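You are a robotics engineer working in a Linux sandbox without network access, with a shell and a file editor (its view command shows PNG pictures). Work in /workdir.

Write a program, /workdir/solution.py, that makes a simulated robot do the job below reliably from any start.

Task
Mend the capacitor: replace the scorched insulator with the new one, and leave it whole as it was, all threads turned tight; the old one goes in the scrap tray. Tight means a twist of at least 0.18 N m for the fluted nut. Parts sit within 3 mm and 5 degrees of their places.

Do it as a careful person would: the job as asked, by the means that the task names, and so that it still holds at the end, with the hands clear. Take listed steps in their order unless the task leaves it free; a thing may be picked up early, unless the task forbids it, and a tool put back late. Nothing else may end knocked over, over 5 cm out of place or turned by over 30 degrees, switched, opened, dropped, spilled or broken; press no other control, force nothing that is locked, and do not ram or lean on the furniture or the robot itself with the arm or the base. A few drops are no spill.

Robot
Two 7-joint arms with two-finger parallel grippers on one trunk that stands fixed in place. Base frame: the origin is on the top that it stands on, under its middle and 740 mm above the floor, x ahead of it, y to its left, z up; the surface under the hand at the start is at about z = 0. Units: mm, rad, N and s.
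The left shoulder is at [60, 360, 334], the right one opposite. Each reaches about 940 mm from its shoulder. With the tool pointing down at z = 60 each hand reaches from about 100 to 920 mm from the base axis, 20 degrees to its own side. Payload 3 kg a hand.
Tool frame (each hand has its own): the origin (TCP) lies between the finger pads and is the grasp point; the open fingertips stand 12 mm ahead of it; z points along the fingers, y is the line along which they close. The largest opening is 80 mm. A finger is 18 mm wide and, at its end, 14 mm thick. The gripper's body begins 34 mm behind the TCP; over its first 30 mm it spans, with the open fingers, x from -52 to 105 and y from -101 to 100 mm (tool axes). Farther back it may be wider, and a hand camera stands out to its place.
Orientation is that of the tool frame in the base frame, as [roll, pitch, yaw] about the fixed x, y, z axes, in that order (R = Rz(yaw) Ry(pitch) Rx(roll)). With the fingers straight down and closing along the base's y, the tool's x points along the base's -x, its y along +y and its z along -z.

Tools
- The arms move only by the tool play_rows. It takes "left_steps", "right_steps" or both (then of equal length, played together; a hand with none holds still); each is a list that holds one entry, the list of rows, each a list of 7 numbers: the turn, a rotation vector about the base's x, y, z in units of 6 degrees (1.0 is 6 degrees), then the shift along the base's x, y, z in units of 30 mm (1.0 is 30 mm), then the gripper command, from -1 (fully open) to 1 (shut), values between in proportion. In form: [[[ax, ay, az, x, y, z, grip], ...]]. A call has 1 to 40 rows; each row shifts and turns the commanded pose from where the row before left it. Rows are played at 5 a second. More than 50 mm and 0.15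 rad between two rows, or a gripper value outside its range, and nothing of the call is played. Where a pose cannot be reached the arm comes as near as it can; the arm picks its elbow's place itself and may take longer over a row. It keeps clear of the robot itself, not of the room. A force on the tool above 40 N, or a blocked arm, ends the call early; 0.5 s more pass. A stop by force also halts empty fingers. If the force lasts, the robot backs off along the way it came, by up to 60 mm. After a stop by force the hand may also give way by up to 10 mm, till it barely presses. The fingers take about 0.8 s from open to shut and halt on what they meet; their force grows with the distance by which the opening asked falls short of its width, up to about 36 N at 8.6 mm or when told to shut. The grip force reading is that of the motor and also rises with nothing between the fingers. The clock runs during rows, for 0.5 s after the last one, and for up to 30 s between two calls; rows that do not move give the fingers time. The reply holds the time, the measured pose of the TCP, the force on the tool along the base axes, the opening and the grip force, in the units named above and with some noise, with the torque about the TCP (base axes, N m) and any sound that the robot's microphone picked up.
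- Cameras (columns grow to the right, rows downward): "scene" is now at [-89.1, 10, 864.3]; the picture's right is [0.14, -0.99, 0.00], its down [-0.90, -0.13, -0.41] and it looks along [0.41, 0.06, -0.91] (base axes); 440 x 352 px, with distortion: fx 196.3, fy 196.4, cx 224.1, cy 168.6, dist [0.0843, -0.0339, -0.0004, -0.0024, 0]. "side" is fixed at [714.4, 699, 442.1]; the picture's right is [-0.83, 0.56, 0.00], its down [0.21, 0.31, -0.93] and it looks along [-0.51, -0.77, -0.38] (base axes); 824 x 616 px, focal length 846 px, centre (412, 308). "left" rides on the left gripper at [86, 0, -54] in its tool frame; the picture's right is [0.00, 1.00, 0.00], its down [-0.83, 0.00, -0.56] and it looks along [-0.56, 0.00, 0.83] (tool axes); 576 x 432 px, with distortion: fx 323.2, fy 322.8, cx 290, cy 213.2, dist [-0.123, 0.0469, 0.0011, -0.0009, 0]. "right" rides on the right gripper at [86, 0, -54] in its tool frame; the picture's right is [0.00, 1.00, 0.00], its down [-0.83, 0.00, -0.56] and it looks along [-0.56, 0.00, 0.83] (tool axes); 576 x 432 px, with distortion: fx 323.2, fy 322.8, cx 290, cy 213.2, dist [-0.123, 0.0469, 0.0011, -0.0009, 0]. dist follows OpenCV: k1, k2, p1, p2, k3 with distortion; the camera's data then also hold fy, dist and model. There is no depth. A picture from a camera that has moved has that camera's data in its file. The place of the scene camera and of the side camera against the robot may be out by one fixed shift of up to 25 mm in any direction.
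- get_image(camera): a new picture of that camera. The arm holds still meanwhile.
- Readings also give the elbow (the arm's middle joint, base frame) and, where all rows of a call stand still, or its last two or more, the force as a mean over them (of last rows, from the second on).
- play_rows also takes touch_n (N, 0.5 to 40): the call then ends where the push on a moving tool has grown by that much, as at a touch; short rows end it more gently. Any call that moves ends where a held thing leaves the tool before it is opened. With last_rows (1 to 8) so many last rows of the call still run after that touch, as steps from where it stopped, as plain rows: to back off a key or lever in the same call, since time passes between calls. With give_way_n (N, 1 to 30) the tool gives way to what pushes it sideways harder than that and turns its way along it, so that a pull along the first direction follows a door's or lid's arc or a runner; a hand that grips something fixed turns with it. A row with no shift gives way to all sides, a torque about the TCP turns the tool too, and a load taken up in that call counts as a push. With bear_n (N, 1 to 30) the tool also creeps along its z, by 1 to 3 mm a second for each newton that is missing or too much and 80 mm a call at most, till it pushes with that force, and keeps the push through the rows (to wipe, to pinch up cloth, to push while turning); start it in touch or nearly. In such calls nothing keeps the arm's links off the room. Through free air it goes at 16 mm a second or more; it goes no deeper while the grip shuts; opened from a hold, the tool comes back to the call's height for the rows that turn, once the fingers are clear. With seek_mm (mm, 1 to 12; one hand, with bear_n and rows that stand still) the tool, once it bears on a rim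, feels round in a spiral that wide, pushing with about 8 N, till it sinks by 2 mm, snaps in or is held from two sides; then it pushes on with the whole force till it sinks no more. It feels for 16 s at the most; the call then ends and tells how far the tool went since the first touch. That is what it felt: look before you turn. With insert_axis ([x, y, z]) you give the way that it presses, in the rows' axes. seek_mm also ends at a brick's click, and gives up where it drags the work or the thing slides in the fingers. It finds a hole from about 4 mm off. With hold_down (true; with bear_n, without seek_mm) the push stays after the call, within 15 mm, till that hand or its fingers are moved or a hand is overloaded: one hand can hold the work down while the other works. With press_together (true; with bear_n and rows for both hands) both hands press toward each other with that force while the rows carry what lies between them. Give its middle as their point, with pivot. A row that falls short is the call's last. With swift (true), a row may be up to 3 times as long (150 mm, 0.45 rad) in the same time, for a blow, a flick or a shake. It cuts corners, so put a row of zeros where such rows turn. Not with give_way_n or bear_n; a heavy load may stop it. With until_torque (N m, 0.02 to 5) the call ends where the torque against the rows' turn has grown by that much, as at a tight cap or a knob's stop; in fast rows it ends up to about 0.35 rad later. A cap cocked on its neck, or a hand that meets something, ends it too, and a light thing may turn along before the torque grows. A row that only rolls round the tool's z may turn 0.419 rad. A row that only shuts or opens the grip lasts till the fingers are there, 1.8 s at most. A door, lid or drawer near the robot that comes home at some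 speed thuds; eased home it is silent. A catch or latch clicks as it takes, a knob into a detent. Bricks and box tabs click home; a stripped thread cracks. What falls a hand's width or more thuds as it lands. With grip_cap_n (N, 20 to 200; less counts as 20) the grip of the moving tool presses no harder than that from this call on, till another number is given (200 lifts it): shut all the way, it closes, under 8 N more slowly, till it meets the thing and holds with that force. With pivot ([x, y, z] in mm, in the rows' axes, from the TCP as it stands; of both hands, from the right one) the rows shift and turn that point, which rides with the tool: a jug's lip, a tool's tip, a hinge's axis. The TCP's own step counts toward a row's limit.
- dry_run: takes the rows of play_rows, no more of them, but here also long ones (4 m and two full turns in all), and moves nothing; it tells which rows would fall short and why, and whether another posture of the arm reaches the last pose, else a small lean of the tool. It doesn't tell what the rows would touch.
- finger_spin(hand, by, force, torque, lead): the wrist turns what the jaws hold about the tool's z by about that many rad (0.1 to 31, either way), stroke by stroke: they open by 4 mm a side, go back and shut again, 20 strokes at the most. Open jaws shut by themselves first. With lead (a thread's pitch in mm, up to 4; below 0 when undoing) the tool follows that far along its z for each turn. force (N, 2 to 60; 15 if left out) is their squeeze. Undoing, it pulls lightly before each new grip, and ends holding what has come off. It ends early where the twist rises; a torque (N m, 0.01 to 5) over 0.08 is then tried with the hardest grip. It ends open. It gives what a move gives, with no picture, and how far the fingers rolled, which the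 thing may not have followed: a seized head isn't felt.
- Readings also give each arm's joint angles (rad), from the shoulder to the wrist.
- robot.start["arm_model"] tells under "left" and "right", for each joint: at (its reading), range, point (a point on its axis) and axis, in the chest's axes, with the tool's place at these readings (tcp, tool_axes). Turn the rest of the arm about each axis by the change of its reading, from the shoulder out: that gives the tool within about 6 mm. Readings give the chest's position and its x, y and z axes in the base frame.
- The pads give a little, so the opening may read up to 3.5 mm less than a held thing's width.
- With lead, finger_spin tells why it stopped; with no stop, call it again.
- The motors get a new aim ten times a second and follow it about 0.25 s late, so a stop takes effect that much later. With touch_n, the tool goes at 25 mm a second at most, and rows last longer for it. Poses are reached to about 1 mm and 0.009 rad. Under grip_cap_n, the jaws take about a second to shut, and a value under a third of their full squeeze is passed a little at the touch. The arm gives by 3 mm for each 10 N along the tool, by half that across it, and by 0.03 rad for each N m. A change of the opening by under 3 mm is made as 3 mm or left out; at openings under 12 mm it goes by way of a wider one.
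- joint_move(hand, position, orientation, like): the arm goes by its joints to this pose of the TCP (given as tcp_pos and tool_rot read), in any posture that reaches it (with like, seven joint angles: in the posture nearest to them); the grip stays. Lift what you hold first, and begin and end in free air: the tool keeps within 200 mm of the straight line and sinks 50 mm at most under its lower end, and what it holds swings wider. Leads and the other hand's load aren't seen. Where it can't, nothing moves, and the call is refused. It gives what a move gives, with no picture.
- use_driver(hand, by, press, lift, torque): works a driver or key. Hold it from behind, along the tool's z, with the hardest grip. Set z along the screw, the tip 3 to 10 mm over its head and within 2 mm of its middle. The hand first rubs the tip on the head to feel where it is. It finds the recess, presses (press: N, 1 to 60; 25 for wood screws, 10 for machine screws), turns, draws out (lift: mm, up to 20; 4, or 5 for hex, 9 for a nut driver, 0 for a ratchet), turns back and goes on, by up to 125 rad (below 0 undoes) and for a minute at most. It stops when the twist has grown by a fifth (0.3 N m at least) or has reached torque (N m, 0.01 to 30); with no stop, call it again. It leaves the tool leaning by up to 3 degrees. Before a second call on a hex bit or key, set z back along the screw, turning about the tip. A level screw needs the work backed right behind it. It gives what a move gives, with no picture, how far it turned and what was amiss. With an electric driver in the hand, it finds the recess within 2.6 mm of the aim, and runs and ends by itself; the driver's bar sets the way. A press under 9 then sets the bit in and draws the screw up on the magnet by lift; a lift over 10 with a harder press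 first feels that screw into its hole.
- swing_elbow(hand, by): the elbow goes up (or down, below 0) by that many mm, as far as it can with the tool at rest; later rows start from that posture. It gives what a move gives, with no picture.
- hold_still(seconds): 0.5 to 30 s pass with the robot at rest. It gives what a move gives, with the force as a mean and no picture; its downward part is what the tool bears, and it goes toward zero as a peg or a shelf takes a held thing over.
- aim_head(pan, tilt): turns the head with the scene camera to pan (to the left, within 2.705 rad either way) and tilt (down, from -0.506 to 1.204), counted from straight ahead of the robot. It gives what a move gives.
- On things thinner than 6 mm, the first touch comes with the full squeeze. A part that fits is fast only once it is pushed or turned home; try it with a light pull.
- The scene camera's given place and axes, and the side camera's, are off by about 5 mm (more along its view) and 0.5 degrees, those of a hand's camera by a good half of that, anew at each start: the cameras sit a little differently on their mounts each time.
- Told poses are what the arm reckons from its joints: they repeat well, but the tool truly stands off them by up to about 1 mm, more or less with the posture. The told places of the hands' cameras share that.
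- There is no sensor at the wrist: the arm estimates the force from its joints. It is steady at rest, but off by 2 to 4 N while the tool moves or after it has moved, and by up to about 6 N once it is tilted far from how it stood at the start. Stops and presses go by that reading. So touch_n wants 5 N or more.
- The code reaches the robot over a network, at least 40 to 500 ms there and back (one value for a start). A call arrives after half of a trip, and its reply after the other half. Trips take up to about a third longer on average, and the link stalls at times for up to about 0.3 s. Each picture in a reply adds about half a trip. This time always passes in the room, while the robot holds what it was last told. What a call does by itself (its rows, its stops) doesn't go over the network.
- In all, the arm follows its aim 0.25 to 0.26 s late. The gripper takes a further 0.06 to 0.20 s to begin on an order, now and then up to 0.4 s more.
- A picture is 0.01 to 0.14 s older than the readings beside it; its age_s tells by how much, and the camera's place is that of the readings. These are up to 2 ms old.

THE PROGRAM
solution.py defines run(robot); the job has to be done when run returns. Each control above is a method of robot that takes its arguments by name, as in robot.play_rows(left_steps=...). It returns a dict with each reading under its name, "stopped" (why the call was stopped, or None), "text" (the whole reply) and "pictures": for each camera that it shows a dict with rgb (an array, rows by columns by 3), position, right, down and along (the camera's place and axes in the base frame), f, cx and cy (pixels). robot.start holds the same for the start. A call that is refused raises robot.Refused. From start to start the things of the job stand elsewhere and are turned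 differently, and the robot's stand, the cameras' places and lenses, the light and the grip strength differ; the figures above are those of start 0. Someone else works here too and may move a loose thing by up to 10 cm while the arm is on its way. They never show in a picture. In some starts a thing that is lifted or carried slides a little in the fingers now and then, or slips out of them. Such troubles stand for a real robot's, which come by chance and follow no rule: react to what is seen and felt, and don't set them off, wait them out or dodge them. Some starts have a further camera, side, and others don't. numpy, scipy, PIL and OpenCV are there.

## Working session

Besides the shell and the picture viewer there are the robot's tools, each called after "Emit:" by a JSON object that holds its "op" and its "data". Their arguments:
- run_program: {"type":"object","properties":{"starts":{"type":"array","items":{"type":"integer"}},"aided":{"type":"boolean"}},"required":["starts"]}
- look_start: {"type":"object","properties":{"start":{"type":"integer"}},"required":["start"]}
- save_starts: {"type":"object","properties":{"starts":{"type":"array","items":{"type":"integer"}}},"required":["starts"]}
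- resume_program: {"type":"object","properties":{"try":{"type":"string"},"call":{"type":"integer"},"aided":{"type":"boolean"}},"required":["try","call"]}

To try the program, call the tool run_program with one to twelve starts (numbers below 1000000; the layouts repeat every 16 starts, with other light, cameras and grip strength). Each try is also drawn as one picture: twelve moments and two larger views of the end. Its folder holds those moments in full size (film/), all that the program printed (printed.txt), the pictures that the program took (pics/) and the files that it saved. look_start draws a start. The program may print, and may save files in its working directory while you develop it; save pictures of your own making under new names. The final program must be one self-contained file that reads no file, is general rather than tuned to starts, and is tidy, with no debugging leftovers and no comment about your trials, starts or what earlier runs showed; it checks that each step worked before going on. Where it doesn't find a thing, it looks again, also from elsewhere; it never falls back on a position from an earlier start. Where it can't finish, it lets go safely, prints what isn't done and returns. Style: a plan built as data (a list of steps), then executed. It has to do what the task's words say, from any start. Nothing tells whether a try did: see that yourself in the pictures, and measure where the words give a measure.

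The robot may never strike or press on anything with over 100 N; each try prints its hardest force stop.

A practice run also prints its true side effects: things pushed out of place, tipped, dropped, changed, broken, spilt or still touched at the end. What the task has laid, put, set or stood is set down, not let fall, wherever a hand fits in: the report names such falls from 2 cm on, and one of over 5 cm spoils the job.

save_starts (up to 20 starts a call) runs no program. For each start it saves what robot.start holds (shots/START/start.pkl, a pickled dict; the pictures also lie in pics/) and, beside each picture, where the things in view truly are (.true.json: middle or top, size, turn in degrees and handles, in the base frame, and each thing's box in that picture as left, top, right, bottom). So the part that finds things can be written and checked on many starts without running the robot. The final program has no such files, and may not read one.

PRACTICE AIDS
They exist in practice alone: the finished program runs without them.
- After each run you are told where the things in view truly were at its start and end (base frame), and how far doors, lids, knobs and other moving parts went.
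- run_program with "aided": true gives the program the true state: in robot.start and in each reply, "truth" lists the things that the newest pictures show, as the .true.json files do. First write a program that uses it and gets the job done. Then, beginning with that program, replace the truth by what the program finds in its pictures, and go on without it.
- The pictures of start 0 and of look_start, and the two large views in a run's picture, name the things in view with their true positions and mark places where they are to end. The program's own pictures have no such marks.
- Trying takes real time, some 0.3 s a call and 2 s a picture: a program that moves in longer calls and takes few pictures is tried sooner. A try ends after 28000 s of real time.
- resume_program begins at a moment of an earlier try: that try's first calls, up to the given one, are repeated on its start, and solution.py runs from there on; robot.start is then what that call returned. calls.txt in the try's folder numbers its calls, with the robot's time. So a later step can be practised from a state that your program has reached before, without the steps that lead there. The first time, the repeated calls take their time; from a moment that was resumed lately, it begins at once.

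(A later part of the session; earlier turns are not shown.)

```bash
cd /workdir; cat src/a_vision.py
```

```text
import copy
import math
import re
from dataclasses import dataclass, replace
from functools import partial
from itertools import islice

import cv2
import numpy as np
from scipy.spatial.transform import Rotation

# ---------------------------------------------------------------- poses and frames
# Lengths are mm, angles rad. A pose is (x, y, z, yaw, pitch, roll), and its frame a 4 x 4 matrix.
# The "hand frame" is the tool frame turned so that z points up and the hand camera looks along +x.

UP, TURN = np.eye(6)[2:4]
LEVEL = np.array([1, 1, 1, 1, 0, 0])
FLIP = np.diag([-1.0, 1.0, -1.0, 1.0])


def pose_at(x=0.0, y=0.0, z=0.0, yaw=0.0, pitch=0.0, roll=0.0):
    """A pose, or an array of poses."""
    return np.stack(np.broadcast_arrays(x, y, z, yaw, pitch, roll), -1).astype(float)


def at_height(pose, z):
    return pose + (z - pose[2]) * UP


def frame(poses):
    x, y, z, *angles = np.moveaxis(poses, -1, 0)
    (cy, cp, cr), (sy, sp, sr), nil = np.cos(angles), np.sin(angles), 0 * x
    return np.moveaxis(np.array([[cy * cp, cy * sp * sr - sy * cr, cy * sp * cr + sy * sr, x],
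                                 [sy * cp, sy * sp * sr + cy * cr, sy * sp * cr - cy * sr, y],
                                 [-sp, cp * sr, cp * cr, z], [nil, nil, nil, nil + 1]]), (0, 1), (-2, -1))


def pose_from(m, near_yaw=0.0):
    """The pose of a frame, with the yaw wound as near to near_yaw as whole turns allow."""
    yaw = near_yaw + wrap(np.arctan2(m[..., 1, 0], m[..., 0, 0]) - near_yaw)
    return pose_at(*np.moveaxis(m[..., :3, 3], -1, 0), yaw,
                   -np.arcsin(m[..., 2, 0]), np.arctan2(m[..., 2, 1], m[..., 2, 2]))


def compose(poses, offsets):
    """What lies at the offsets in the frames of the poses."""
    return pose_from(frame(poses) @ frame(offsets), poses[..., 3] + offsets[..., 3])


def relative(pose, others):
    """The offsets at which the other poses lie in the frame of the pose."""
    return pose_from(inverse(frame(pose)) @ frame(others), others[..., 3] - pose[3])


def apply(m, points):
    return np.asarray(points, float) @ m[:3, :3].T + m[:3, 3]


def spread_out(poses, points):
    """For each of the poses, where points (xy or xyz) lie that are given in its frame."""
    m, n = frame(poses), points.shape[1]
    return points @ m[..., :n, :n].swapaxes(-1, -2) + m[..., None, :n, 3]


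def inverse(m):
    return np.linalg.inv(m)


def distance(a, b):
    """How far apart two points or poses are, as seen from above."""
    return np.linalg.norm(a[..., :2] - b[..., :2], axis=-1)


def mismatch(a, b):
    """How much two poses differ, with 0.01 rad counting as a millimetre."""
    return np.linalg.norm((a - b) * [1, 1, 1, 100, 100, 100], axis=-1)


def lattice(*axes):
    return np.stack(np.meshgrid(*axes, indexing="ij"), -1).reshape(-1, len(axes)).astype(float)


def ticks(low, high, step):
    return np.linspace(low, high, math.ceil((high - low) / step) + 1)


def heading(angle):
    return np.array([np.cos(angle), np.sin(angle)])


def wrap(angle, period=2 * math.pi):
    return (angle + period / 2) % period - period / 2


def hand_frame(reading, side):
    return frame(pose_at(*reading[side + "_tcp_pos"], *reading[side + "_tool_rot"][::-1])) @ FLIP


def camera_frame(picture):
    m = np.eye(4)
    m[:3] = np.column_stack([picture[key] for key in ("right", "down", "along", "position")])
    m[:3, :3] = Rotation.from_matrix(m[:3, :3]).as_matrix()
    return m


# ---------------------------------------------------------------- solids

def line(a, b, step=3.0):
    """Points along a straight edge, with its direction at each."""
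    a, b = np.array(a, float), np.array(b, float)
    length = np.linalg.norm(b - a)
    n = int(np.clip(length / step, 2, 60))
    return np.hstack([a + np.outer((np.arange(n) + 0.5) / n, b - a), np.tile((b - a) / length, (n, 1))])


def arc(x, y, z, radius, middle=0.0, half=math.pi):
    """Points along a level arc, with its direction at each."""
    n = max(3, int(half * max(radius, 8) / 1.2))
    a = middle + half * (2 * (np.arange(n) + 0.5) / n - 1)
    c, s = np.cos(a), np.sin(a)
    return np.column_stack([x + radius * c, y + radius * s, np.full(n, z), -s, c, np.zeros(n)])


def crossing(start, step, low, high):
    """The stretch of t over which start + t * step lies between low and high."""
    step = np.where(np.abs(step) < 1e-9, 1e-9, step)
    a, b = (low - start) / step, (high - start) / step
    return np.minimum(a, b), np.maximum(a, b)


@dataclass(frozen=True)
class Box:
    length: float
    width: float
    bottom: float
    top: float
    x: float = 0.0
    y: float = 0.0
    bevel: float = 0.0

    def edges(self, eye):
        corners = np.array([[1, -1], [1, 1], [-1, 1], [-1, -1]]) * [self.length / 2, self.width / 2] + [self.x, self.y]
        found = []
        for k, (a, b) in enumerate(zip(corners, np.roll(corners, -1, 0))):
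            out = heading(k * math.pi / 2)
            slant = (eye[:2] - a) @ out / max(eye[2] - self.top, 1.0)
            levels = [(self.bevel, self.top) if slant < -1 else (0.0, self.top - self.bevel)]
            if slant * (self.top - self.bottom) > 0.012 * np.linalg.norm(eye - [*(a + b) / 2, self.top]):
                levels.append((0.0, self.bottom + self.bevel))
            found += [line([*a - inset * out, z], [*b - inset * out, z]) for inset, z in levels]
        return np.vstack(found)

    def hides(self, points, eye):
        half = np.array([self.length, self.width]) / 2 + 1.0
        low, high = [*([self.x, self.y] - half), self.bottom], [*([self.x, self.y] + half), self.top]
        near, far = crossing(points, eye - points, np.array(low), np.array(high))
        return np.maximum(near.max(1), 1e-3) < np.minimum(far.min(1), 1.0)

    def heights(self, xy, margin):
        inside = (np.abs(xy - [self.x, self.y]) < np.array([self.length, self.width]) / 2 + margin).all(-1)
        return np.where(inside, self.top, -np.inf)


class Tub(Box):
    """A box with thin walls that is open at the top."""

    def heights(self, xy, margin):
        return np.where(np.isfinite(super().heights(xy, -3 - margin)), TRAY_FLOOR, super().heights(xy, margin))


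@dataclass(frozen=True)
class Peg:
    radius: float
    bottom: float
    top: float
    x: float = 0.0
    y: float = 0.0
    bevel: float = 0.0

    def edges(self, eye):
        away = np.array([self.x, self.y]) - eye[:2]
        middle, top = math.atan2(away[1], away[0]), self.top - self.bevel
        if np.linalg.norm(away) * (top - self.bottom) < 0.01 * eye[2] ** 2 or np.linalg.norm(away) < 1.5 * self.radius:
            return arc(self.x, self.y, top, self.radius)
        half = math.acos(self.radius / np.linalg.norm(away))
        found = [arc(self.x, self.y, top, self.radius, middle, math.pi - half),
                 arc(self.x, self.y, self.bottom, self.radius, middle + math.pi, half)]
        for side in (-half, half):
            foot = np.array([self.x, self.y]) - self.radius * heading(middle + side)
            found.append(line([*foot, self.bottom], [*foot, top], 1.2))
        return np.vstack(found)

    def hides(self, points, eye):
        step = eye - points
        near, far = crossing(points[:, 2], step[:, 2], self.bottom, self.top)
        near, far = np.maximum(near, 1e-3), np.minimum(far, 1.0)
        offset = points[:, :2] - [self.x, self.y]
        t = np.clip(-(offset * step[:, :2]).sum(1) / ((step[:, :2] ** 2).sum(1) + 1e-9), near, far)
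        return (near < far) & (np.linalg.norm(offset + t[:, None] * step[:, :2], axis=1) < self.radius + 1.0)

    def heights(self, xy, margin):
        return np.where(np.linalg.norm(xy - [self.x, self.y], axis=-1) < self.radius + margin, self.top, -np.inf)


@dataclass(frozen=True)
class Ring:
    """The rim of a hole, or a round mark."""
    radius: float
    top: float
    x: float = 0.0
    y: float = 0.0

    def edges(self, eye):
        return arc(self.x, self.y, self.top, self.radius)

    def hides(self, points, eye):
        return np.zeros(len(points), bool)


@dataclass(frozen=True)
class Easel:
    """A sheet that leans back from y = foot, on a stand that reaches as far behind the origin."""
    length: float
    foot: float
    slope: float
    top: float

    def edges(self, eye):
        x, back = self.length / 2, self.foot + (self.top - 4) / self.slope
        corners = [(-x, self.foot, 4), (x, self.foot, 4), (x, back, self.top), (-x, back, self.top)]
        return np.vstack([line(a, b) for a, b in zip(corners, corners[1:] + corners[:1])])

    def hides(self, points, eye):
        start, end = (self.slope * (p[..., 1] - self.foot) - p[..., 2] for p in (points, eye))
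        met = points + (start / (start - end + 1e-9))[:, None] * (eye - points)
        return (start * end < 0) & (np.abs(met[:, 0]) < self.length / 2 + 5) & (met[:, 2] < self.top)

    def heights(self, xy, margin):
        inside = (np.abs(xy) < np.array([self.length / 2, -self.foot]) + margin).all(-1)
        return np.where(inside, np.clip(self.slope * (xy[..., 1] + margin - self.foot), 10, self.top), -np.inf)


def bodies(solids):
    return [solid for solid in solids if not isinstance(solid, Ring)]


def fingers(opening):
    """The two fingers in the hand frame."""
    pads = [Box(20, 17, -13, 14, 0, side * (opening / 2 + 8)) for side in (-1, 1)]
    return pads + [Box(24, 45, 10, 50, 0, side * (opening / 2 + 27)) for side in (-1, 1)]


# ---------------------------------------------------------------- pictures

class View:
    """One picture of a hand camera, with the pose of the hand and what stands in its way."""

    def __init__(self, picture, hand, mount, screens):
        self.hand, self.mount, self.screens = hand, mount, screens
        self.from_base = inverse(hand @ mount)
        self.focal = np.array([picture["f"], picture.get("fy", picture["f"])])
        self.centre = np.array([picture["cx"], picture["cy"]])
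        self.dist = np.resize(np.append(picture.get("dist", []), np.zeros(5)), 5)
        self.image = cv2.GaussianBlur(picture["rgb"].astype(np.float32), (0, 0), 0.7)
        self.log = np.log(cv2.GaussianBlur(self.image, (0, 0), 1.0) + 10)
        self.size = np.array(self.image.shape[1::-1])

    def screened_by(self, screens):
        """The same view with more screens: pairs of a frame (in the hand frame) and solids."""
        view = copy.copy(self)
        view.screens = self.screens + screens
        return view

    def project(self, points):
        """Pixels of points that are given in the camera's frame, and which of them are in the picture."""
        x, y = (points[..., k] / np.maximum(points[..., 2], 1.0) for k in (0, 1))
        k1, k2, p1, p2, k3 = self.dist
        r2 = np.minimum(x * x + y * y, 2.5)
        gain = 1 + r2 * (k1 + r2 * (k2 + r2 * k3))
        pixels = np.stack([x * gain + 2 * p1 * x * y + p2 * (r2 + 2 * x * x),
                           y * gain + 2 * p2 * x * y + p1 * (r2 + 2 * y * y)], -1) * self.focal + self.centre
        return pixels, (points[..., 2] > 1) & (r2 < 2.5) & ((pixels > 3) & (pixels < self.size - 4)).all(-1)

    def screened(self, points):
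        """Which points (camera frame) the screens hide."""
        hidden = np.zeros(len(points), bool)
        for pose, solids in self.screens:
            m = inverse(pose) @ self.mount
            local = np.asfortranarray(apply(m, points))
            for solid in solids:
                hidden |= solid.hides(local, m[:3, 3])
        return hidden

    def colours(self, points):
        """The log colours at those of the points (camera frame) that are to be seen."""
        pixels, seen = self.project(points)
        column, row = np.rint(pixels[seen & ~self.screened(points)]).astype(int).T
        return self.log[row, column]

    def outline(self, solids, to_camera):
        """The visible edge points of the solids: places, pixels and normals in the picture."""
        eye = inverse(to_camera)[:3, 3]
        found = []
        for solid in solids:
            edges = solid.edges(eye)
            for other in solids:
                if other is not solid:
                    edges = edges[~other.hides(edges[:, :3], eye)]
            found.append(edges)
        edges = np.vstack(found)
        points = apply(to_camera, edges[:, :3])
        pixels, inside = self.project(points)
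        along = self.project(apply(to_camera, edges[:, :3] + 0.5 * edges[:, 3:]))[0] - pixels
        along /= np.linalg.norm(along, axis=1, keepdims=True) + 1e-9
        keep = inside & ~self.screened(points)
        return edges[keep, :3], pixels[keep], (along[:, ::-1] * [1, -1])[keep]

    def steepness(self, pixels, normals, offsets):
        """How fast the colour changes across each edge point, at the given offsets along its normal."""
        if not len(pixels):
            return np.zeros((0, len(offsets)))
        change = 0
        for sideways in (-1.5, 0, 1.5):
            at = (pixels + sideways * normals[:, ::-1] * [1, -1])[:, None] + offsets[:, None] * normals[:, None]
            ahead, behind = (cv2.remap(self.image, (at + d * normals[:, None]).astype(np.float32), None,
                                       cv2.INTER_CUBIC, borderMode=cv2.BORDER_REPLICATE) for d in (0.5, -0.5))
            change = change + (ahead - behind) / 3
        return np.linalg.norm(change, axis=2)

    def nearest_edges(self, pixels, normals, span):
        """For each point the offset of the likeliest edge within span pixels, and a weight for it."""
        offsets = np.arange(-span - 0.5, span + 0.75, 0.5)
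        steep = self.steepness(pixels, normals, offsets)
        left, mid, right = steep[:, :-2], steep[:, 1:-1], steep[:, 2:]
        clear = np.clip((mid - 1.5) / 6, 0, 1) * ((mid >= left) & (mid > right))
        best = (clear * np.minimum(mid, 25) ** 0.7 * np.exp(-(offsets[1:-1] / span) ** 2)).argmax(1)
        left, mid, right, clear = (a[np.arange(len(best)), best] for a in (left, mid, right, clear))
        return offsets[1 + best] + 0.25 * (right - left) / np.maximum(2 * mid - left - right, 1e-6) * (clear > 0), clear


def fit(views, solids, to_camera, start, spread, spans=(6, 3, 2, 2)):
    """Fit the edges of the solids to the pictures.

    to_camera(x, view) is their frame for the parameters x, which begin at start and are known to about spread;
    the first two are level shifts. Returns the support, from 0 to 1, and the parameters. The support is the share
    of the visible edges that the pictures bear out, with lengthwise and crosswise edges counting alike.
    """
    steps = np.diag(spread)[np.flatnonzero(spread)]
    moved = np.zeros(len(steps))
    for span in spans:
        x, matches, weights, slack = start + moved @ steps, [], [], []
        for view in views:
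            m = to_camera(x, view)
            points, pixels, normals = view.outline(solids, m)
            offsets, clear = view.nearest_edges(pixels, normals, span)
            matches.append((view, points, pixels + offsets[:, None] * normals, normals))
            weights.append(clear)
            slack.append(np.clip(0.6 * view.focal[0] / apply(m, points)[:, 2], 1.0, 1.8))
        weights = np.concatenate(weights)
        if len(weights) < 12:
            return 0.0, x

        def misses(values):
            return np.concatenate([((view.project(apply(to_camera(values, view), points))[0] - seen) * normals).sum(1)
                                   for view, points, seen, normals in matches])

        miss = misses(x)
        slopes = np.column_stack([(misses(x + 0.01 * step) - miss) * 100 for step in steps])
        change = np.zeros(len(steps))
        for scale in (span / 2, span / 3, span / 4, span / 4):
            weighted = slopes.T * weights / (1 + ((miss + slopes @ change) / scale) ** 2)
            change = -np.linalg.solve(weighted @ slopes + np.eye(len(steps)), weighted @ miss + moved)
        moved += change
    x = start + moved @ steps
    shifts = slopes[:, :2] / (np.linalg.norm(slopes[:, :2], axis=1, keepdims=True) + 1e-9)
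    borne = shifts[(np.abs(misses(x)) < np.concatenate(slack)) & (weights > 0.2)]
    return math.sqrt(max(np.linalg.det(borne.T @ borne), 0) / np.linalg.det(shifts.T @ shifts + np.eye(2))), x


def best_fits(views, solids, to_camera, starts, spread):
    """The fits from the most promising of the starts, the best first."""
    if len(starts) > 5:
        starts = sorted(starts, key=lambda start: -fit(views, solids, to_camera, start, spread, (6,))[0])[:5]
    return sorted((fit(views, solids, to_camera, start, spread) for start in starts), key=lambda found: -found[0])


def on_table(pose, view):
    return view.from_base @ frame(pose)


def in_hand(pose, view):
    return inverse(view.mount) @ frame(pose)


def level_map(view, values, xs, ys, z):
    """A picture's values laid onto the level z; NaN where that place isn't seen."""
    grid = np.stack([*np.meshgrid(xs, ys, indexing="ij"), np.full((len(xs), len(ys)), z)], -1)
    points = apply(view.from_base, grid.reshape(-1, 3))
    pixels, seen = view.project(points)
    seen[seen] = ~view.screened(points[seen])
    laid = cv2.remap(values, pixels.reshape(len(xs), len(ys), 2).astype(np.float32), None, cv2.INTER_LINEAR)
    laid[~seen.reshape(len(xs), len(ys))] = np.nan
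    return laid


def search(views, kind, centre, reach, yaws, grain):
    """The poses around centre, the best first, at which an outline stands out in the kind's tint."""
    cell = grain / 2
    steps = int(reach / grain)
    border = int((np.hypot(*kind.border[:, :2].T).max() + grain) / cell) + 2
    xs, ys = centre[:2, None] + cell * np.arange(-2 * steps - border, 2 * steps + border + 1)
    places = np.stack(np.meshgrid(xs[border:-border:2], ys[border:-border:2], indexing="ij"), -1)
    maps = {z: np.array([level_map(view, view.log @ np.float32(kind.tint), xs, ys, centre[2] + z) for view in views])
            for z in np.unique(kind.border[:, 4:])}
    to_eyes = np.float32([inverse(view.from_base)[:2, 3] - places for view in views])

    def at(z, offset):
        i, j = border + np.round(offset / cell).astype(int)
        return maps[z][:, i:i + 4 * steps + 1:2, j:j + 4 * steps + 1:2]

    scores = []
    for yaw in yaws:
        turn = frame(yaw * TURN)[:2, :2]
        total = seen = 0
        for x, y, nx, ny, facing_z, averted_z in kind.border:
            point, out = turn @ [x, y], turn @ [nx, ny]
            contrast = at(averted_z, point - grain * out) - at(averted_z, point + grain * out)
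            if facing_z != averted_z:
                contrast = np.where(to_eyes @ np.float32(out) > point @ out,
                                    at(facing_z, point - grain * out) - at(facing_z, point + grain * out), contrast)
            total = total + np.nansum(np.clip(contrast, -1, 1), 0)
            seen = seen + np.isfinite(contrast).sum(0)
        scores.append(total / (seen + 0.3 * len(kind.border)))
    scores = np.array(scores)
    best_yaw, scores = scores.argmax(0), scores.max(0)
    while scores.max() > 0.15:
        index = np.unravel_index(scores.argmax(), scores.shape)
        yield pose_at(*places[index], centre[2], yaws[best_yaw[index]])
        scores[distance(places, places[index]) < 4 * grain] = 0


def bare_table(views, xs, ys, sure_places):
    """Where the pictures show bare table: smooth, of the table's hue, and joined to the sure places."""
    bare = np.zeros((len(xs), len(ys)), bool)
    sure = tuple(np.abs(axis[:, None] - sure_places[:, k]).argmin(0) for k, axis in enumerate((xs, ys)))
    for view in views:
        grey = view.log.mean(2)
        rough = np.hypot(cv2.Sobel(grey, cv2.CV_32F, 1, 0), cv2.Sobel(grey, cv2.CV_32F, 0, 1)) / 8
        layers = np.dstack([cv2.dilate(rough, np.ones((3, 3))), cv2.blur(view.log - grey[..., None], (5, 5))])
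        laid = level_map(view, layers, xs, ys, 0.0)
        if np.isfinite(laid[sure][:, 0]).sum() < 10:
            continue
        hue = np.nanmedian(laid[sure], 0)[1:]
        smooth = (laid[..., 0] < 0.03) & (np.linalg.norm(laid[..., 1:] - hue, axis=2) < 0.08)
        smooth = cv2.morphologyEx(smooth.astype(np.uint8), cv2.MORPH_OPEN, np.ones((3, 3)))
        labels = cv2.connectedComponents(smooth, connectivity=4)[1]
        votes = np.bincount(labels[sure], minlength=labels.max() + 1)
        bare |= (labels > 0) & (votes[labels] >= 3)
    return bare


# ---------------------------------------------------------------- the things of the job
# Each has its origin under its middle and x along its length.

@dataclass(frozen=True)
class Grip:
    width: float        # between the shut jaws
    height: float       # of the TCP over the thing's underside
    opening: float      # of the jaws on the way there
    play: float = 0.0   # how far from the middle the jaws may take it; 0 if they take it by a round part
    spare: float = 0.0  # how much deeper they go where it overhangs what it lies on


@dataclass(frozen=True, eq=False)
class Kind:
    length: float
    width: float
    height: float
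    solids: tuple
    border: np.ndarray       # outline points: x, y, outward normal, height if that side is seen, height if not
    tint: tuple              # weights of log red, green, blue under which that outline stands out by about 1
    hue: tuple               # log of red and of blue over green, just inside that outline
    grip: Grip = None
    sure: float = 0.55       # the support from which a fit is believed
    grain: float = 6.0       # step of the search for it
    period: float = math.pi  # the turn after which it looks the same; 0 if round


def oblong_border(length, width, bottom, top):
    sides = [(length * t, s * width / 2, 0, s, bottom, top) for t in np.linspace(-0.44, 0.44, 8) for s in (-1, 1)]
    ends = [(s * length / 2, width * t, s, 0, bottom, top) for t in np.linspace(-0.3, 0.3, 5) for s in (-1, 1)]
    return np.array(sides + ends, float)


def round_border(radius, bottom, top):
    return np.array([(*radius * heading(a), *heading(a), bottom, top) for a in np.arange(16) * math.pi / 8])


def easel_border(easel):
    foot = [(x, easel.foot, 0, -1, 4, 4) for x in np.linspace(-0.45, 0.45, 12) * easel.length]
    sides = [(s * easel.length / 2, easel.foot + z / easel.slope, s, 0, z + 4, z + 4)
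             for z in (20, 50, 80, 120, 160, 200) for s in (-1, 1)]
    return np.array(foot + sides, float)


def holes(radius, top):
    return tuple(Ring(radius, top, x) for x in STUDS)


STUDS = (-50.0, 50.0)
STUD_TOP = 92.0
THREAD_LENGTH = 7.0
PITCH = 1.25
REST_HEIGHT = 22.0
TRAY_FLOOR = 4.0
BASE_TOP = 14.0
EASEL = Easel(420, -96, 1.73, 264)

CHASSIS = Kind(220, 110, STUD_TOP,
               (Box(220, 110, 0, BASE_TOP, bevel=2), Box(140, 40, 42, 48, bevel=0.5),
                *(Ring(3.3, 16.5, x, y) for x in (-95, 95) for y in (-40, 40)),
                *(Peg(4, 48, STUD_TOP, x, bevel=1.2) for x in STUDS)),
               oblong_border(220, 110, 2, 12), (-2.5, 0, 2.5), (-0.36, 0.28))
CAPACITOR_GRIPS = (Grip(28, 72.8, 40, 15), Grip(14, 83.5, 30))   # by the bridge, by the post
NEW_INSULATOR = Kind(176, 54, 5, (Box(176, 54, 0, 5), *holes(5, 5)), oblong_border(176, 54, 5, 5),
                     (1, 1, 1), (-0.04, 0.01), Grip(54, 11.7, 78, 60, spare=8))
OLD_INSULATOR = replace(NEW_INSULATOR, tint=(1, 2.5, -2), hue=(0.06, -0.19))
TERMINAL_PLATE = Kind(140, 40, 38, (Box(140, 40, 0, 6, bevel=0.5), Peg(7, 6, 38, bevel=1), *holes(5, 6)),
                      round_border(7, 8, 37), (1, 1, -2), (0.2, -0.75), Grip(14, 20, 30), grain=4)
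BRIDGE = Kind(132, 28, 10, (Box(132, 28, 0, 10, bevel=0.3), Ring(8, 10), *holes(5, 10)),
              oblong_border(132, 28, 0, 10), (2.5, -1, -2), (0.24, -0.12), Grip(28, 13.8, 40, 45))
NUT = Kind(26, 26, 14, (Peg(12.15, 3, 14, bevel=0.3), Ring(4.2, 14)), round_border(12.2, 3, 14),
           (-0.7, -0.7, -0.7), (-0.05, 0.04), Grip(24.5, 14, 38), grain=4, period=0)
TRAY = Kind(240, 110, 35, (Tub(240, 110, 0, 35, bevel=1),), oblong_border(240, 110, 0, 35),
            (1.4, -0.7, -0.7), (1.0, 0.1), sure=0.38)
LEAFLET = Kind(420, 193, 265, (EASEL,), easel_border(EASEL), (1.6, 1, 0.4), (-0.02, -0.03),
               grain=9, period=2 * math.pi)


def has_hue(views, kind, pose):
    """Whether enough is to be seen of a thing at this pose, and of its kind's hue, however washed out by glare."""
    rim = np.column_stack([kind.border[:, :2] - 4 * kind.border[:, 2:4], kind.border[:, 5]])
    colours = [view.colours(apply(on_table(pose, view), rim)) for view in views]
    if max(map(len, colours)) < 0.4 * len(rim):
        return False
    red, green, blue = np.median(np.vstack(colours), 0)
    shades = np.outer(np.linspace(0.4, 1.3, 10), kind.hue)
    return np.linalg.norm([red - green, blue - green] - shades, axis=1).min() < 0.11


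def leeway(kind, doubt):
    """How far a fit may move a thing of this kind from where it begins."""
    if not kind.period:
        return pose_at(kind.grain, kind.grain, 0.05 * doubt ** 2)
    return pose_at(kind.grain, kind.grain, doubt, 1.6 * kind.grain / kind.length)


def likely_poses(views, kind, middle, reach, allowed):
    """Allowed level poses, at the height of middle and within reach of it, at which the views suggest such a thing."""
    is_round = np.ptp(np.hypot(*kind.border[:, :2].T)) < 1
    notch = 1.6 * kind.grain / kind.length
    turns = np.arange(-kind.period / 2, kind.period / 2, notch) if kind.period else np.zeros(1)
    coarse, fine = (np.zeros(1), np.zeros(1)) if is_round else (turns, notch * np.linspace(-1, 1, 7))
    rough = islice(filter(allowed, search(views, kind, middle, reach, middle[3] + coarse, kind.grain)), 25)
    poses = (next(search(views, kind, pose, 1.7 * kind.grain, pose[3] + fine, kind.grain / 2.5), pose)
             for pose in rough)
    return [pose + turn * TURN for pose in islice((pose for pose in poses if has_hue(views, kind, pose)), 5)
            for turn in (turns[::2] if is_round else [0])]
```

```bash
cd /workdir; cat src/b_arm.py
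```

```text
# ---------------------------------------------------------------- the arms
# A place is a pose of the hand frame. Its yaw is not wrapped, as it stands for how far the wrist is wound.

class Setback(Exception):
    """Something went wrong that another go at the step may mend."""


@dataclass(eq=False)
class Thing:
    name: str
    kind: Kind
    seat: tuple = None         # x and z of its place on the chassis
    mounted: bool = False
    lift: float = 0.0          # how far above its seat a mounted nut stands
    pose: np.ndarray = None    # where it was last seen or left
    lost: bool = False         # whether it fell from there and has not been seen since
    fell: bool = False         # whether it lies as it fell
    berth: np.ndarray = None   # the pose on the table that is kept free for it


PARKING_AZIMUTH, PARKING_RADIUS, PARKING_HEIGHT = 2.3, 620.0, 400.0   # of the left hand, about its own base
FLANGE = np.array([[0.0, 0.0, 207.0]])
# Balls that hold the hand (x, y, z, radius), and points under the forearm, from the flange with x away from the base.
BALLS = np.array([(0, 79, 85, 40), (0, -79, 85, 40), (-82, 0, 85, 40), (0, 0, 109, 72), (0, 0, 210, 61)], float)
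FOREARM = np.array([(x, y, z) for x, z in ((50, -60), (0, -60), (-50, -57), (-100, -57), (-150, -57), (-220, -17),
                                           (-300, -7)) for y in (-55, 0, 55)], float)


def pillars_about(parked):
    """Upright rods with round ends (x, y, bottom, top, radius) that hold the parked arm and the mast."""
    base, hub = parked.shoulder[:2], 80 * heading(parked.sense * parked.joints[0] + math.pi / 2)
    return np.array([(*base, 0, 146, 89), (*base, 0, 700, 68), (*base + hub, 330, 408, 59), (*base - hub, 330, 408, 59),
                     (0, 0, 0, 6, 76), (-60, 0, 0, 900, 45)])


def paced(path, pace, turn_pace):
    """The path cut into equal rows of at most pace mm and turn_pace rad."""
    path = np.array(path)
    shifts, turns = np.linalg.norm(np.diff(path, axis=0).reshape(-1, 2, 3), axis=2).T
    done = np.concatenate([[0], np.cumsum(np.maximum(shifts / pace, turns / turn_pace) + 1e-6)])
    return [*np.column_stack([np.interp(ticks(0, done[-1], 1)[1:], done, column) for column in path.T])]


def hand_underside(opening):
    """Points on the underside of the empty hand."""
    fingers_at = [lattice((-9, 0, 9), (-opening / 2 - out, opening / 2 + out), [z])
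                  for out, z in ((0, -12), (14, -12), (20, 16), (26, 24))]
    return np.vstack([lattice(ticks(-28, 28, 19), ticks(-101, 101, 17), [35]),
                      lattice(ticks(-105, 45, 19), (-28, 0, 28), [35]), *fingers_at])


def tip_depth(lean):
    """How far the fingertips reach below the TCP when the hand leans by so much."""
    return 12 * np.cos(lean) + 9 * np.abs(np.sin(lean))


class Arm:
    def __init__(self, robot, side):
        start, model = robot.start, robot.start["arm_model"][side]
        self.robot, self.side, self.reading = robot, side, start
        self.shoulder = np.add(start["chest position"], model["point"][0])
        self.sense = model["axis"][0][2]
        self.wrist_range = model["range"][6]
        self.pillars = []
        self.mount = inverse(hand_frame(start, side)) @ camera_frame(start["pictures"][side])
        self.doubt = 8.0     # how far off the camera's mount may be
        self.opening = self.width
        self.load = None     # the thing in the fingers
        self.hold = None     # its pose in the hand frame
        self.take_bearings()

    # what the arm knows of itself

    @property
    def width(self):
        return self.reading[self.side + "_width"]

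    @property
    def joints(self):
        return self.reading[self.side + "_joint angles"]

    @property
    def place(self):
        hand = hand_frame(self.reading, self.side)
        return pose_from(hand, self.azimuth(hand[:3, 3]) - self.sense * self.joints[6])

    def take_bearings(self):
        """Go on from the measured pose. The aim that the robot holds is the goal plus a small trim."""
        self.aim, self.goal, self.trim = self.place, self.place, np.zeros(6)

    def azimuth(self, points):
        return np.arctan2(points[..., 1] - self.shoulder[1], points[..., 0] - self.shoulder[0])

    def flanges(self, places):
        """For each place the level pose at the flange whose x points away from the arm's base."""
        points = spread_out(places, FLANGE)[..., 0, :]
        return pose_at(*np.moveaxis(points, -1, 0), self.azimuth(points))

    def clearance(self, places, rise=0.0):
        """By how many mm the places, and all up to rise above them, are in range and clear of the robot itself."""
        if rise:
            return np.min([self.clearance(places + z * UP) for z in ticks(0, rise, 50)], 0)
        flanges, balls = self.flanges(places), spread_out(places, BALLS[:, :3])
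        axis, outward = frame(places)[..., :3, 2], frame(flanges)[..., :3, 0]
        outward = outward - axis * (axis * outward).sum(-1, keepdims=True)
        wrist = flanges[..., :3] - 88 * outward / np.linalg.norm(outward, axis=-1, keepdims=True)
        stretch = np.linalg.norm(wrist - self.shoulder, axis=-1)
        winding = self.sense * (flanges[..., 3] - places[..., 3])
        gaps = [stretch - 209, 700 - stretch, 1000 * (winding - self.wrist_range[0] - 0.25),
                1000 * (self.wrist_range[1] - 0.25 - winding)]
        for pillar in self.pillars:
            beyond = balls[..., 2] - np.clip(balls[..., 2], *pillar[2:4])
            gaps.append((np.hypot(distance(balls, pillar), beyond) - BALLS[:, 3] - pillar[4]).min(-1))
        return np.min(gaps, 0)

    def underside(self):
        """Points on the underside of the hand and of its load."""
        if not self.load:
            return hand_underside(max(self.opening, self.width))
        kind = self.load.kind
        bottom = lattice(*(ticks(-size / 2, size / 2, 15) for size in (kind.length, kind.width)), [0])
        return np.vstack([hand_underside(kind.grip.width), spread_out(self.hold, bottom)])

    def places_for(self, poses):
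        """The places of the hand that put its load at these poses."""
        return compose(poses, relative(self.hold, np.zeros(6)))

    def lowered_to(self, level, places):
        """The places, each at the height at which the load, or else the fingertips, touch the level."""
        lowest = spread_out(places, self.underside())[..., 2].min(-1)
        return places + (level - lowest)[..., None] * UP

    def load_pose(self):
        return compose(self.place, self.hold)

    def curve(self, start, end, bow=0.0, turn_from=0.0, turn_till=1.0):
        """A path that sweeps about the arm's own base, bowed outward by a share of its length."""
        polar = [[distance(place, self.shoulder), self.azimuth(place), place[2]] for place in (start, end)]
        t, (radius, azimuth, z) = np.linspace(0, 1, 60), np.linspace(*polar, 60).T
        radius = radius + bow * distance(start, end) * np.sin(math.pi * t)
        angles = [np.interp(t, [turn_from, turn_till], ends) for ends in zip(start[3:], end[3:])]
        return pose_at(*self.shoulder[:2, None] + radius * heading(azimuth), z, *angles)

    def in_the_open(self, place):
        """The place, moved so far from the rest of the robot that the hand can turn there as it likes."""
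        xy = place[:2]
        for *centre, radius in [(*self.shoulder[:2], 190), *self.pillars[:, [0, 1, 4]]] * 3:
            xy = centre + (xy - centre) * max(1, (radius + 130) / np.linalg.norm(xy - centre))
        return np.array([*xy, *place[2:]])

    def ways_to(self, goal):
        """Some paths to the goal, the plainest first; the last goes by way of the open."""
        ways = [self.curve(self.goal, goal, bow, *timing) for bow in (0, -0.15, 0.15, -0.35)
                for timing in ((0, 1), (0, 0.5), (0.5, 1))]
        out, back = self.in_the_open(self.goal), self.in_the_open(goal)
        detour = [self.in_the_open(place) for place in self.curve(out, back)[1:-1:2]]
        return np.array([*ways, [*np.linspace(self.goal, out, 15), *detour, *np.linspace(back, goal, 16)]])

    # moving

    def rows(self, aims):
        rows, grip = [], float(np.clip(1 - self.opening / 40, -1, 1))
        frames = frame(np.array([self.aim, *aims]))
        for old, new in zip(frames, frames[1:]):
            turn = Rotation.from_matrix(new[:3, :3] @ old[:3, :3].T).as_rotvec(degrees=True)
            rows.append([*map(float, turn / 6), *map(float, (new - old)[:3, 3] / 30), grip])
        return {self.side + "_steps": [rows]}

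    def rows_in_reach(self, places):
        """How many of the places, taken in turn, the robot expects to reach."""
        short = re.search(r"fall short: row (\d+)", self.robot.dry_run(**self.rows(places))["text"])
        return int(short.group(1)) - 1 if short else len(places)

    def play(self, places, **options):
        """Play a row for each place. Returns whether a touch ended the rows."""
        for first in range(0, len(places), 40):
            goals = np.array(places[first:first + 40])
            self.reading = self.robot.play_rows(**self.rows(goals + self.trim), **options)
            self.aim, self.goal = goals[-1] + self.trim, goals[-1]
            stopped, text = self.reading["stopped"], self.reading["text"]
            touched = bool(stopped) and "touch_n" in options and "the force on the tool" in text
            short = "out of reach" in text and mismatch(self.place, self.goal) > 4
            if touched and "as much as was asked" in text:
                self.aim[2] = self.goal[2] = self.place[2]
                self.trim[2] = 0.0
            elif stopped or "out of reach" in text:
                self.take_bearings()
            self.check_load()
            if touched:
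                return True
            if stopped or short:
                raise Setback(f"the {self.side} arm was stopped: {stopped or 'out of reach'}")
        return False

    def check_load(self):
        if self.load and (abs(self.width - self.load.kind.grip.width) > 5 or "left the tool" in self.reading["text"]):
            thing = self.forget_load()
            thing.lost = thing.fell = True
            self.set_jaws(max(thing.kind.grip.width, self.width) + 12)
            raise Setback(f"the {thing.name} slipped out of the fingers")

    def follow(self, *path, pace=28.0):
        """Follow a path through free air, and come to rest. Where the arm falls short, it backs off a little."""
        rows, self.trim = paced([self.goal, *path], pace, 0.14), np.zeros(6)
        try:
            self.play(rows + [path[-1]] * 2)
        except Setback:
            if "out of reach" in self.reading["text"]:
                reached = mismatch(np.array(rows), self.goal).argmin()
                self.play(paced([self.goal, *rows[max(reached - 2, 0):reached + 1][::-1]], pace, 0.14))
            raise
        if mismatch(self.place, self.goal) > 6:
            self.take_bearings()
            raise Setback(f"the {self.side} arm fell short of its goal")

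    def settle(self, place, within=0.5):
        """Go to a place nearby, and trim away what the arm misses it by."""
        if np.abs(place - self.goal).max() > 0.001:
            self.play(paced([self.goal, place], 5.0, 0.05))
        for _ in range(2):
            miss = (place - self.place) * [0.8, 0.8, 0.8, 0.5, 0, 0]
            if np.linalg.norm(miss * [1, 1, 0.7, 50, 0, 0]) < within:
                break
            self.trim = np.clip(self.trim + miss, -pose_at(3, 3, 3, 0.01), pose_at(3, 3, 3, 0.01))
            self.play([place])

    def feel(self, z, pace=5.0, force=8.0):
        """Go straight up or down to z. Returns whether the hand met something on the way."""
        return self.play(paced([self.goal, at_height(self.goal, z)], pace, 1), touch_n=force)

    def bear_down(self, z, sure=-math.inf):
        """Go down to z at most. Returns whether the hand met something: below sure, or twice at one height."""
        for _ in range(5):
            before = self.place[2]
            if not self.feel(z, pace=1.5, force=6.5):
                return False
            if self.place[2] < sure or self.place[2] > before - 0.7:
                break
        return True

    def touch_down(self, z):
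        """Go down till the hand bears on something, which is expected at z. Returns how far above z it stopped."""
        if self.goal[2] > z + 9:
            self.feel(z + 7)
        self.bear_down(z - 9, sure=z + 1.2)
        return self.place[2] - z

    def ease_off(self, rise=0.8):
        """Stop pushing on what the hand touches, and rise just clear of it."""
        self.trim = np.zeros(6)
        self.play([pose_at(*self.place[:3], *self.goal[3:]) + rise * UP] * 2)

    def seek(self):
        """Bear on a rim and feel round till the load sinks in."""
        self.reading = self.robot.play_rows(**self.rows([self.aim] * 3), bear_n=8, seek_mm=5)
        self.take_bearings()
        self.check_load()

    def roll(self, yaw, rise=0.0):
        """Roll about the fingers' axis to the yaw, rising a little as a thread would have it."""
        start = self.goal * LEVEL
        self.play([start, *paced([start, start + rise * UP + (yaw - start[3]) * TURN], 5.0, 0.4)])

    def spin(self, angle, torque):
        """Let the wrist screw a nut on by the angle. Returns how far it rolled, if the twist rose to the torque."""
        axis = self.goal[:2]
        self.reading = self.robot.finger_spin(hand=self.side, by=float(angle), force=30, torque=torque, lead=PITCH)
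        self.take_bearings()
        self.opening, self.goal[:2] = self.width, axis
        rolled = re.search(r"fingers rolled: (-?[\d.]+)", self.reading["text"])
        return abs(float(rolled.group(1))) if rolled and "rose to the torque" in self.reading["text"] else None

    def set_jaws(self, opening):
        self.opening = min(opening, 80.0)
        self.reading = self.robot.play_rows(**self.rows([self.aim]))
        if self.reading["stopped"]:
            self.take_bearings()

    def straighten(self, tolerance=0.45):
        """Bring the elbow back into the plane of shoulder and hand, if it has wandered off. Needs free air."""
        joints, azimuth = self.joints, self.flanges(self.goal)[3]
        if abs(joints[2]) < tolerance:
            return
        like = [self.sense * azimuth, joints[1], 0, joints[3], 0, joints[5], self.sense * (azimuth - self.goal[3])]
        try:
            self.reading = self.robot.joint_move(
                hand=self.side, position=self.goal[:3].tolist(), like=[float(angle) for angle in like],
                orientation=pose_from(frame(self.goal) @ FLIP)[:2:-1].tolist())
        except self.robot.Refused:
            return
        self.aim, self.trim = self.goal.copy(), np.zeros(6)
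        if self.reading["stopped"]:
            self.take_bearings()
        self.check_load()

    # holding and seeing

    def shut_on(self, thing):
        for _ in range(2):
            self.set_jaws(0.0)
            if abs(self.width - thing.kind.grip.width) < 3:
                return
        self.set_jaws(max(thing.kind.grip.opening, self.width + 8))
        raise Setback(f"the jaws did not shut on the {thing.name}")

    def take_up(self, thing):
        """Note that the shut jaws now bear the thing; they have drawn it into their middle and square to them."""
        place, pose = self.place, thing.pose
        if not thing.kind.period:
            pose = compose(pose, (place[3] - pose[3]) * TURN)
        self.load, self.hold = thing, relative(place, pose) * [1, 0, 1, 1, 1, 0]
        self.hold[3] = wrap(math.pi * round(self.hold[3] / math.pi) if thing.kind.grip.play else self.hold[3])
        thing.mounted = thing.fell = False

    def forget_load(self):
        thing, thing.pose = self.load, self.load_pose() * LEVEL
        self.load = None
        return thing

    def let_go(self, gap=14.0):
        self.set_jaws(self.forget_load().kind.grip.width + gap)

    def look(self):
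        picture = self.robot.get_image(camera=self.side)["pictures"][self.side]
        return View(picture, hand_frame(self.reading, self.side), self.mount, [(np.eye(4), fingers(self.width))])
```

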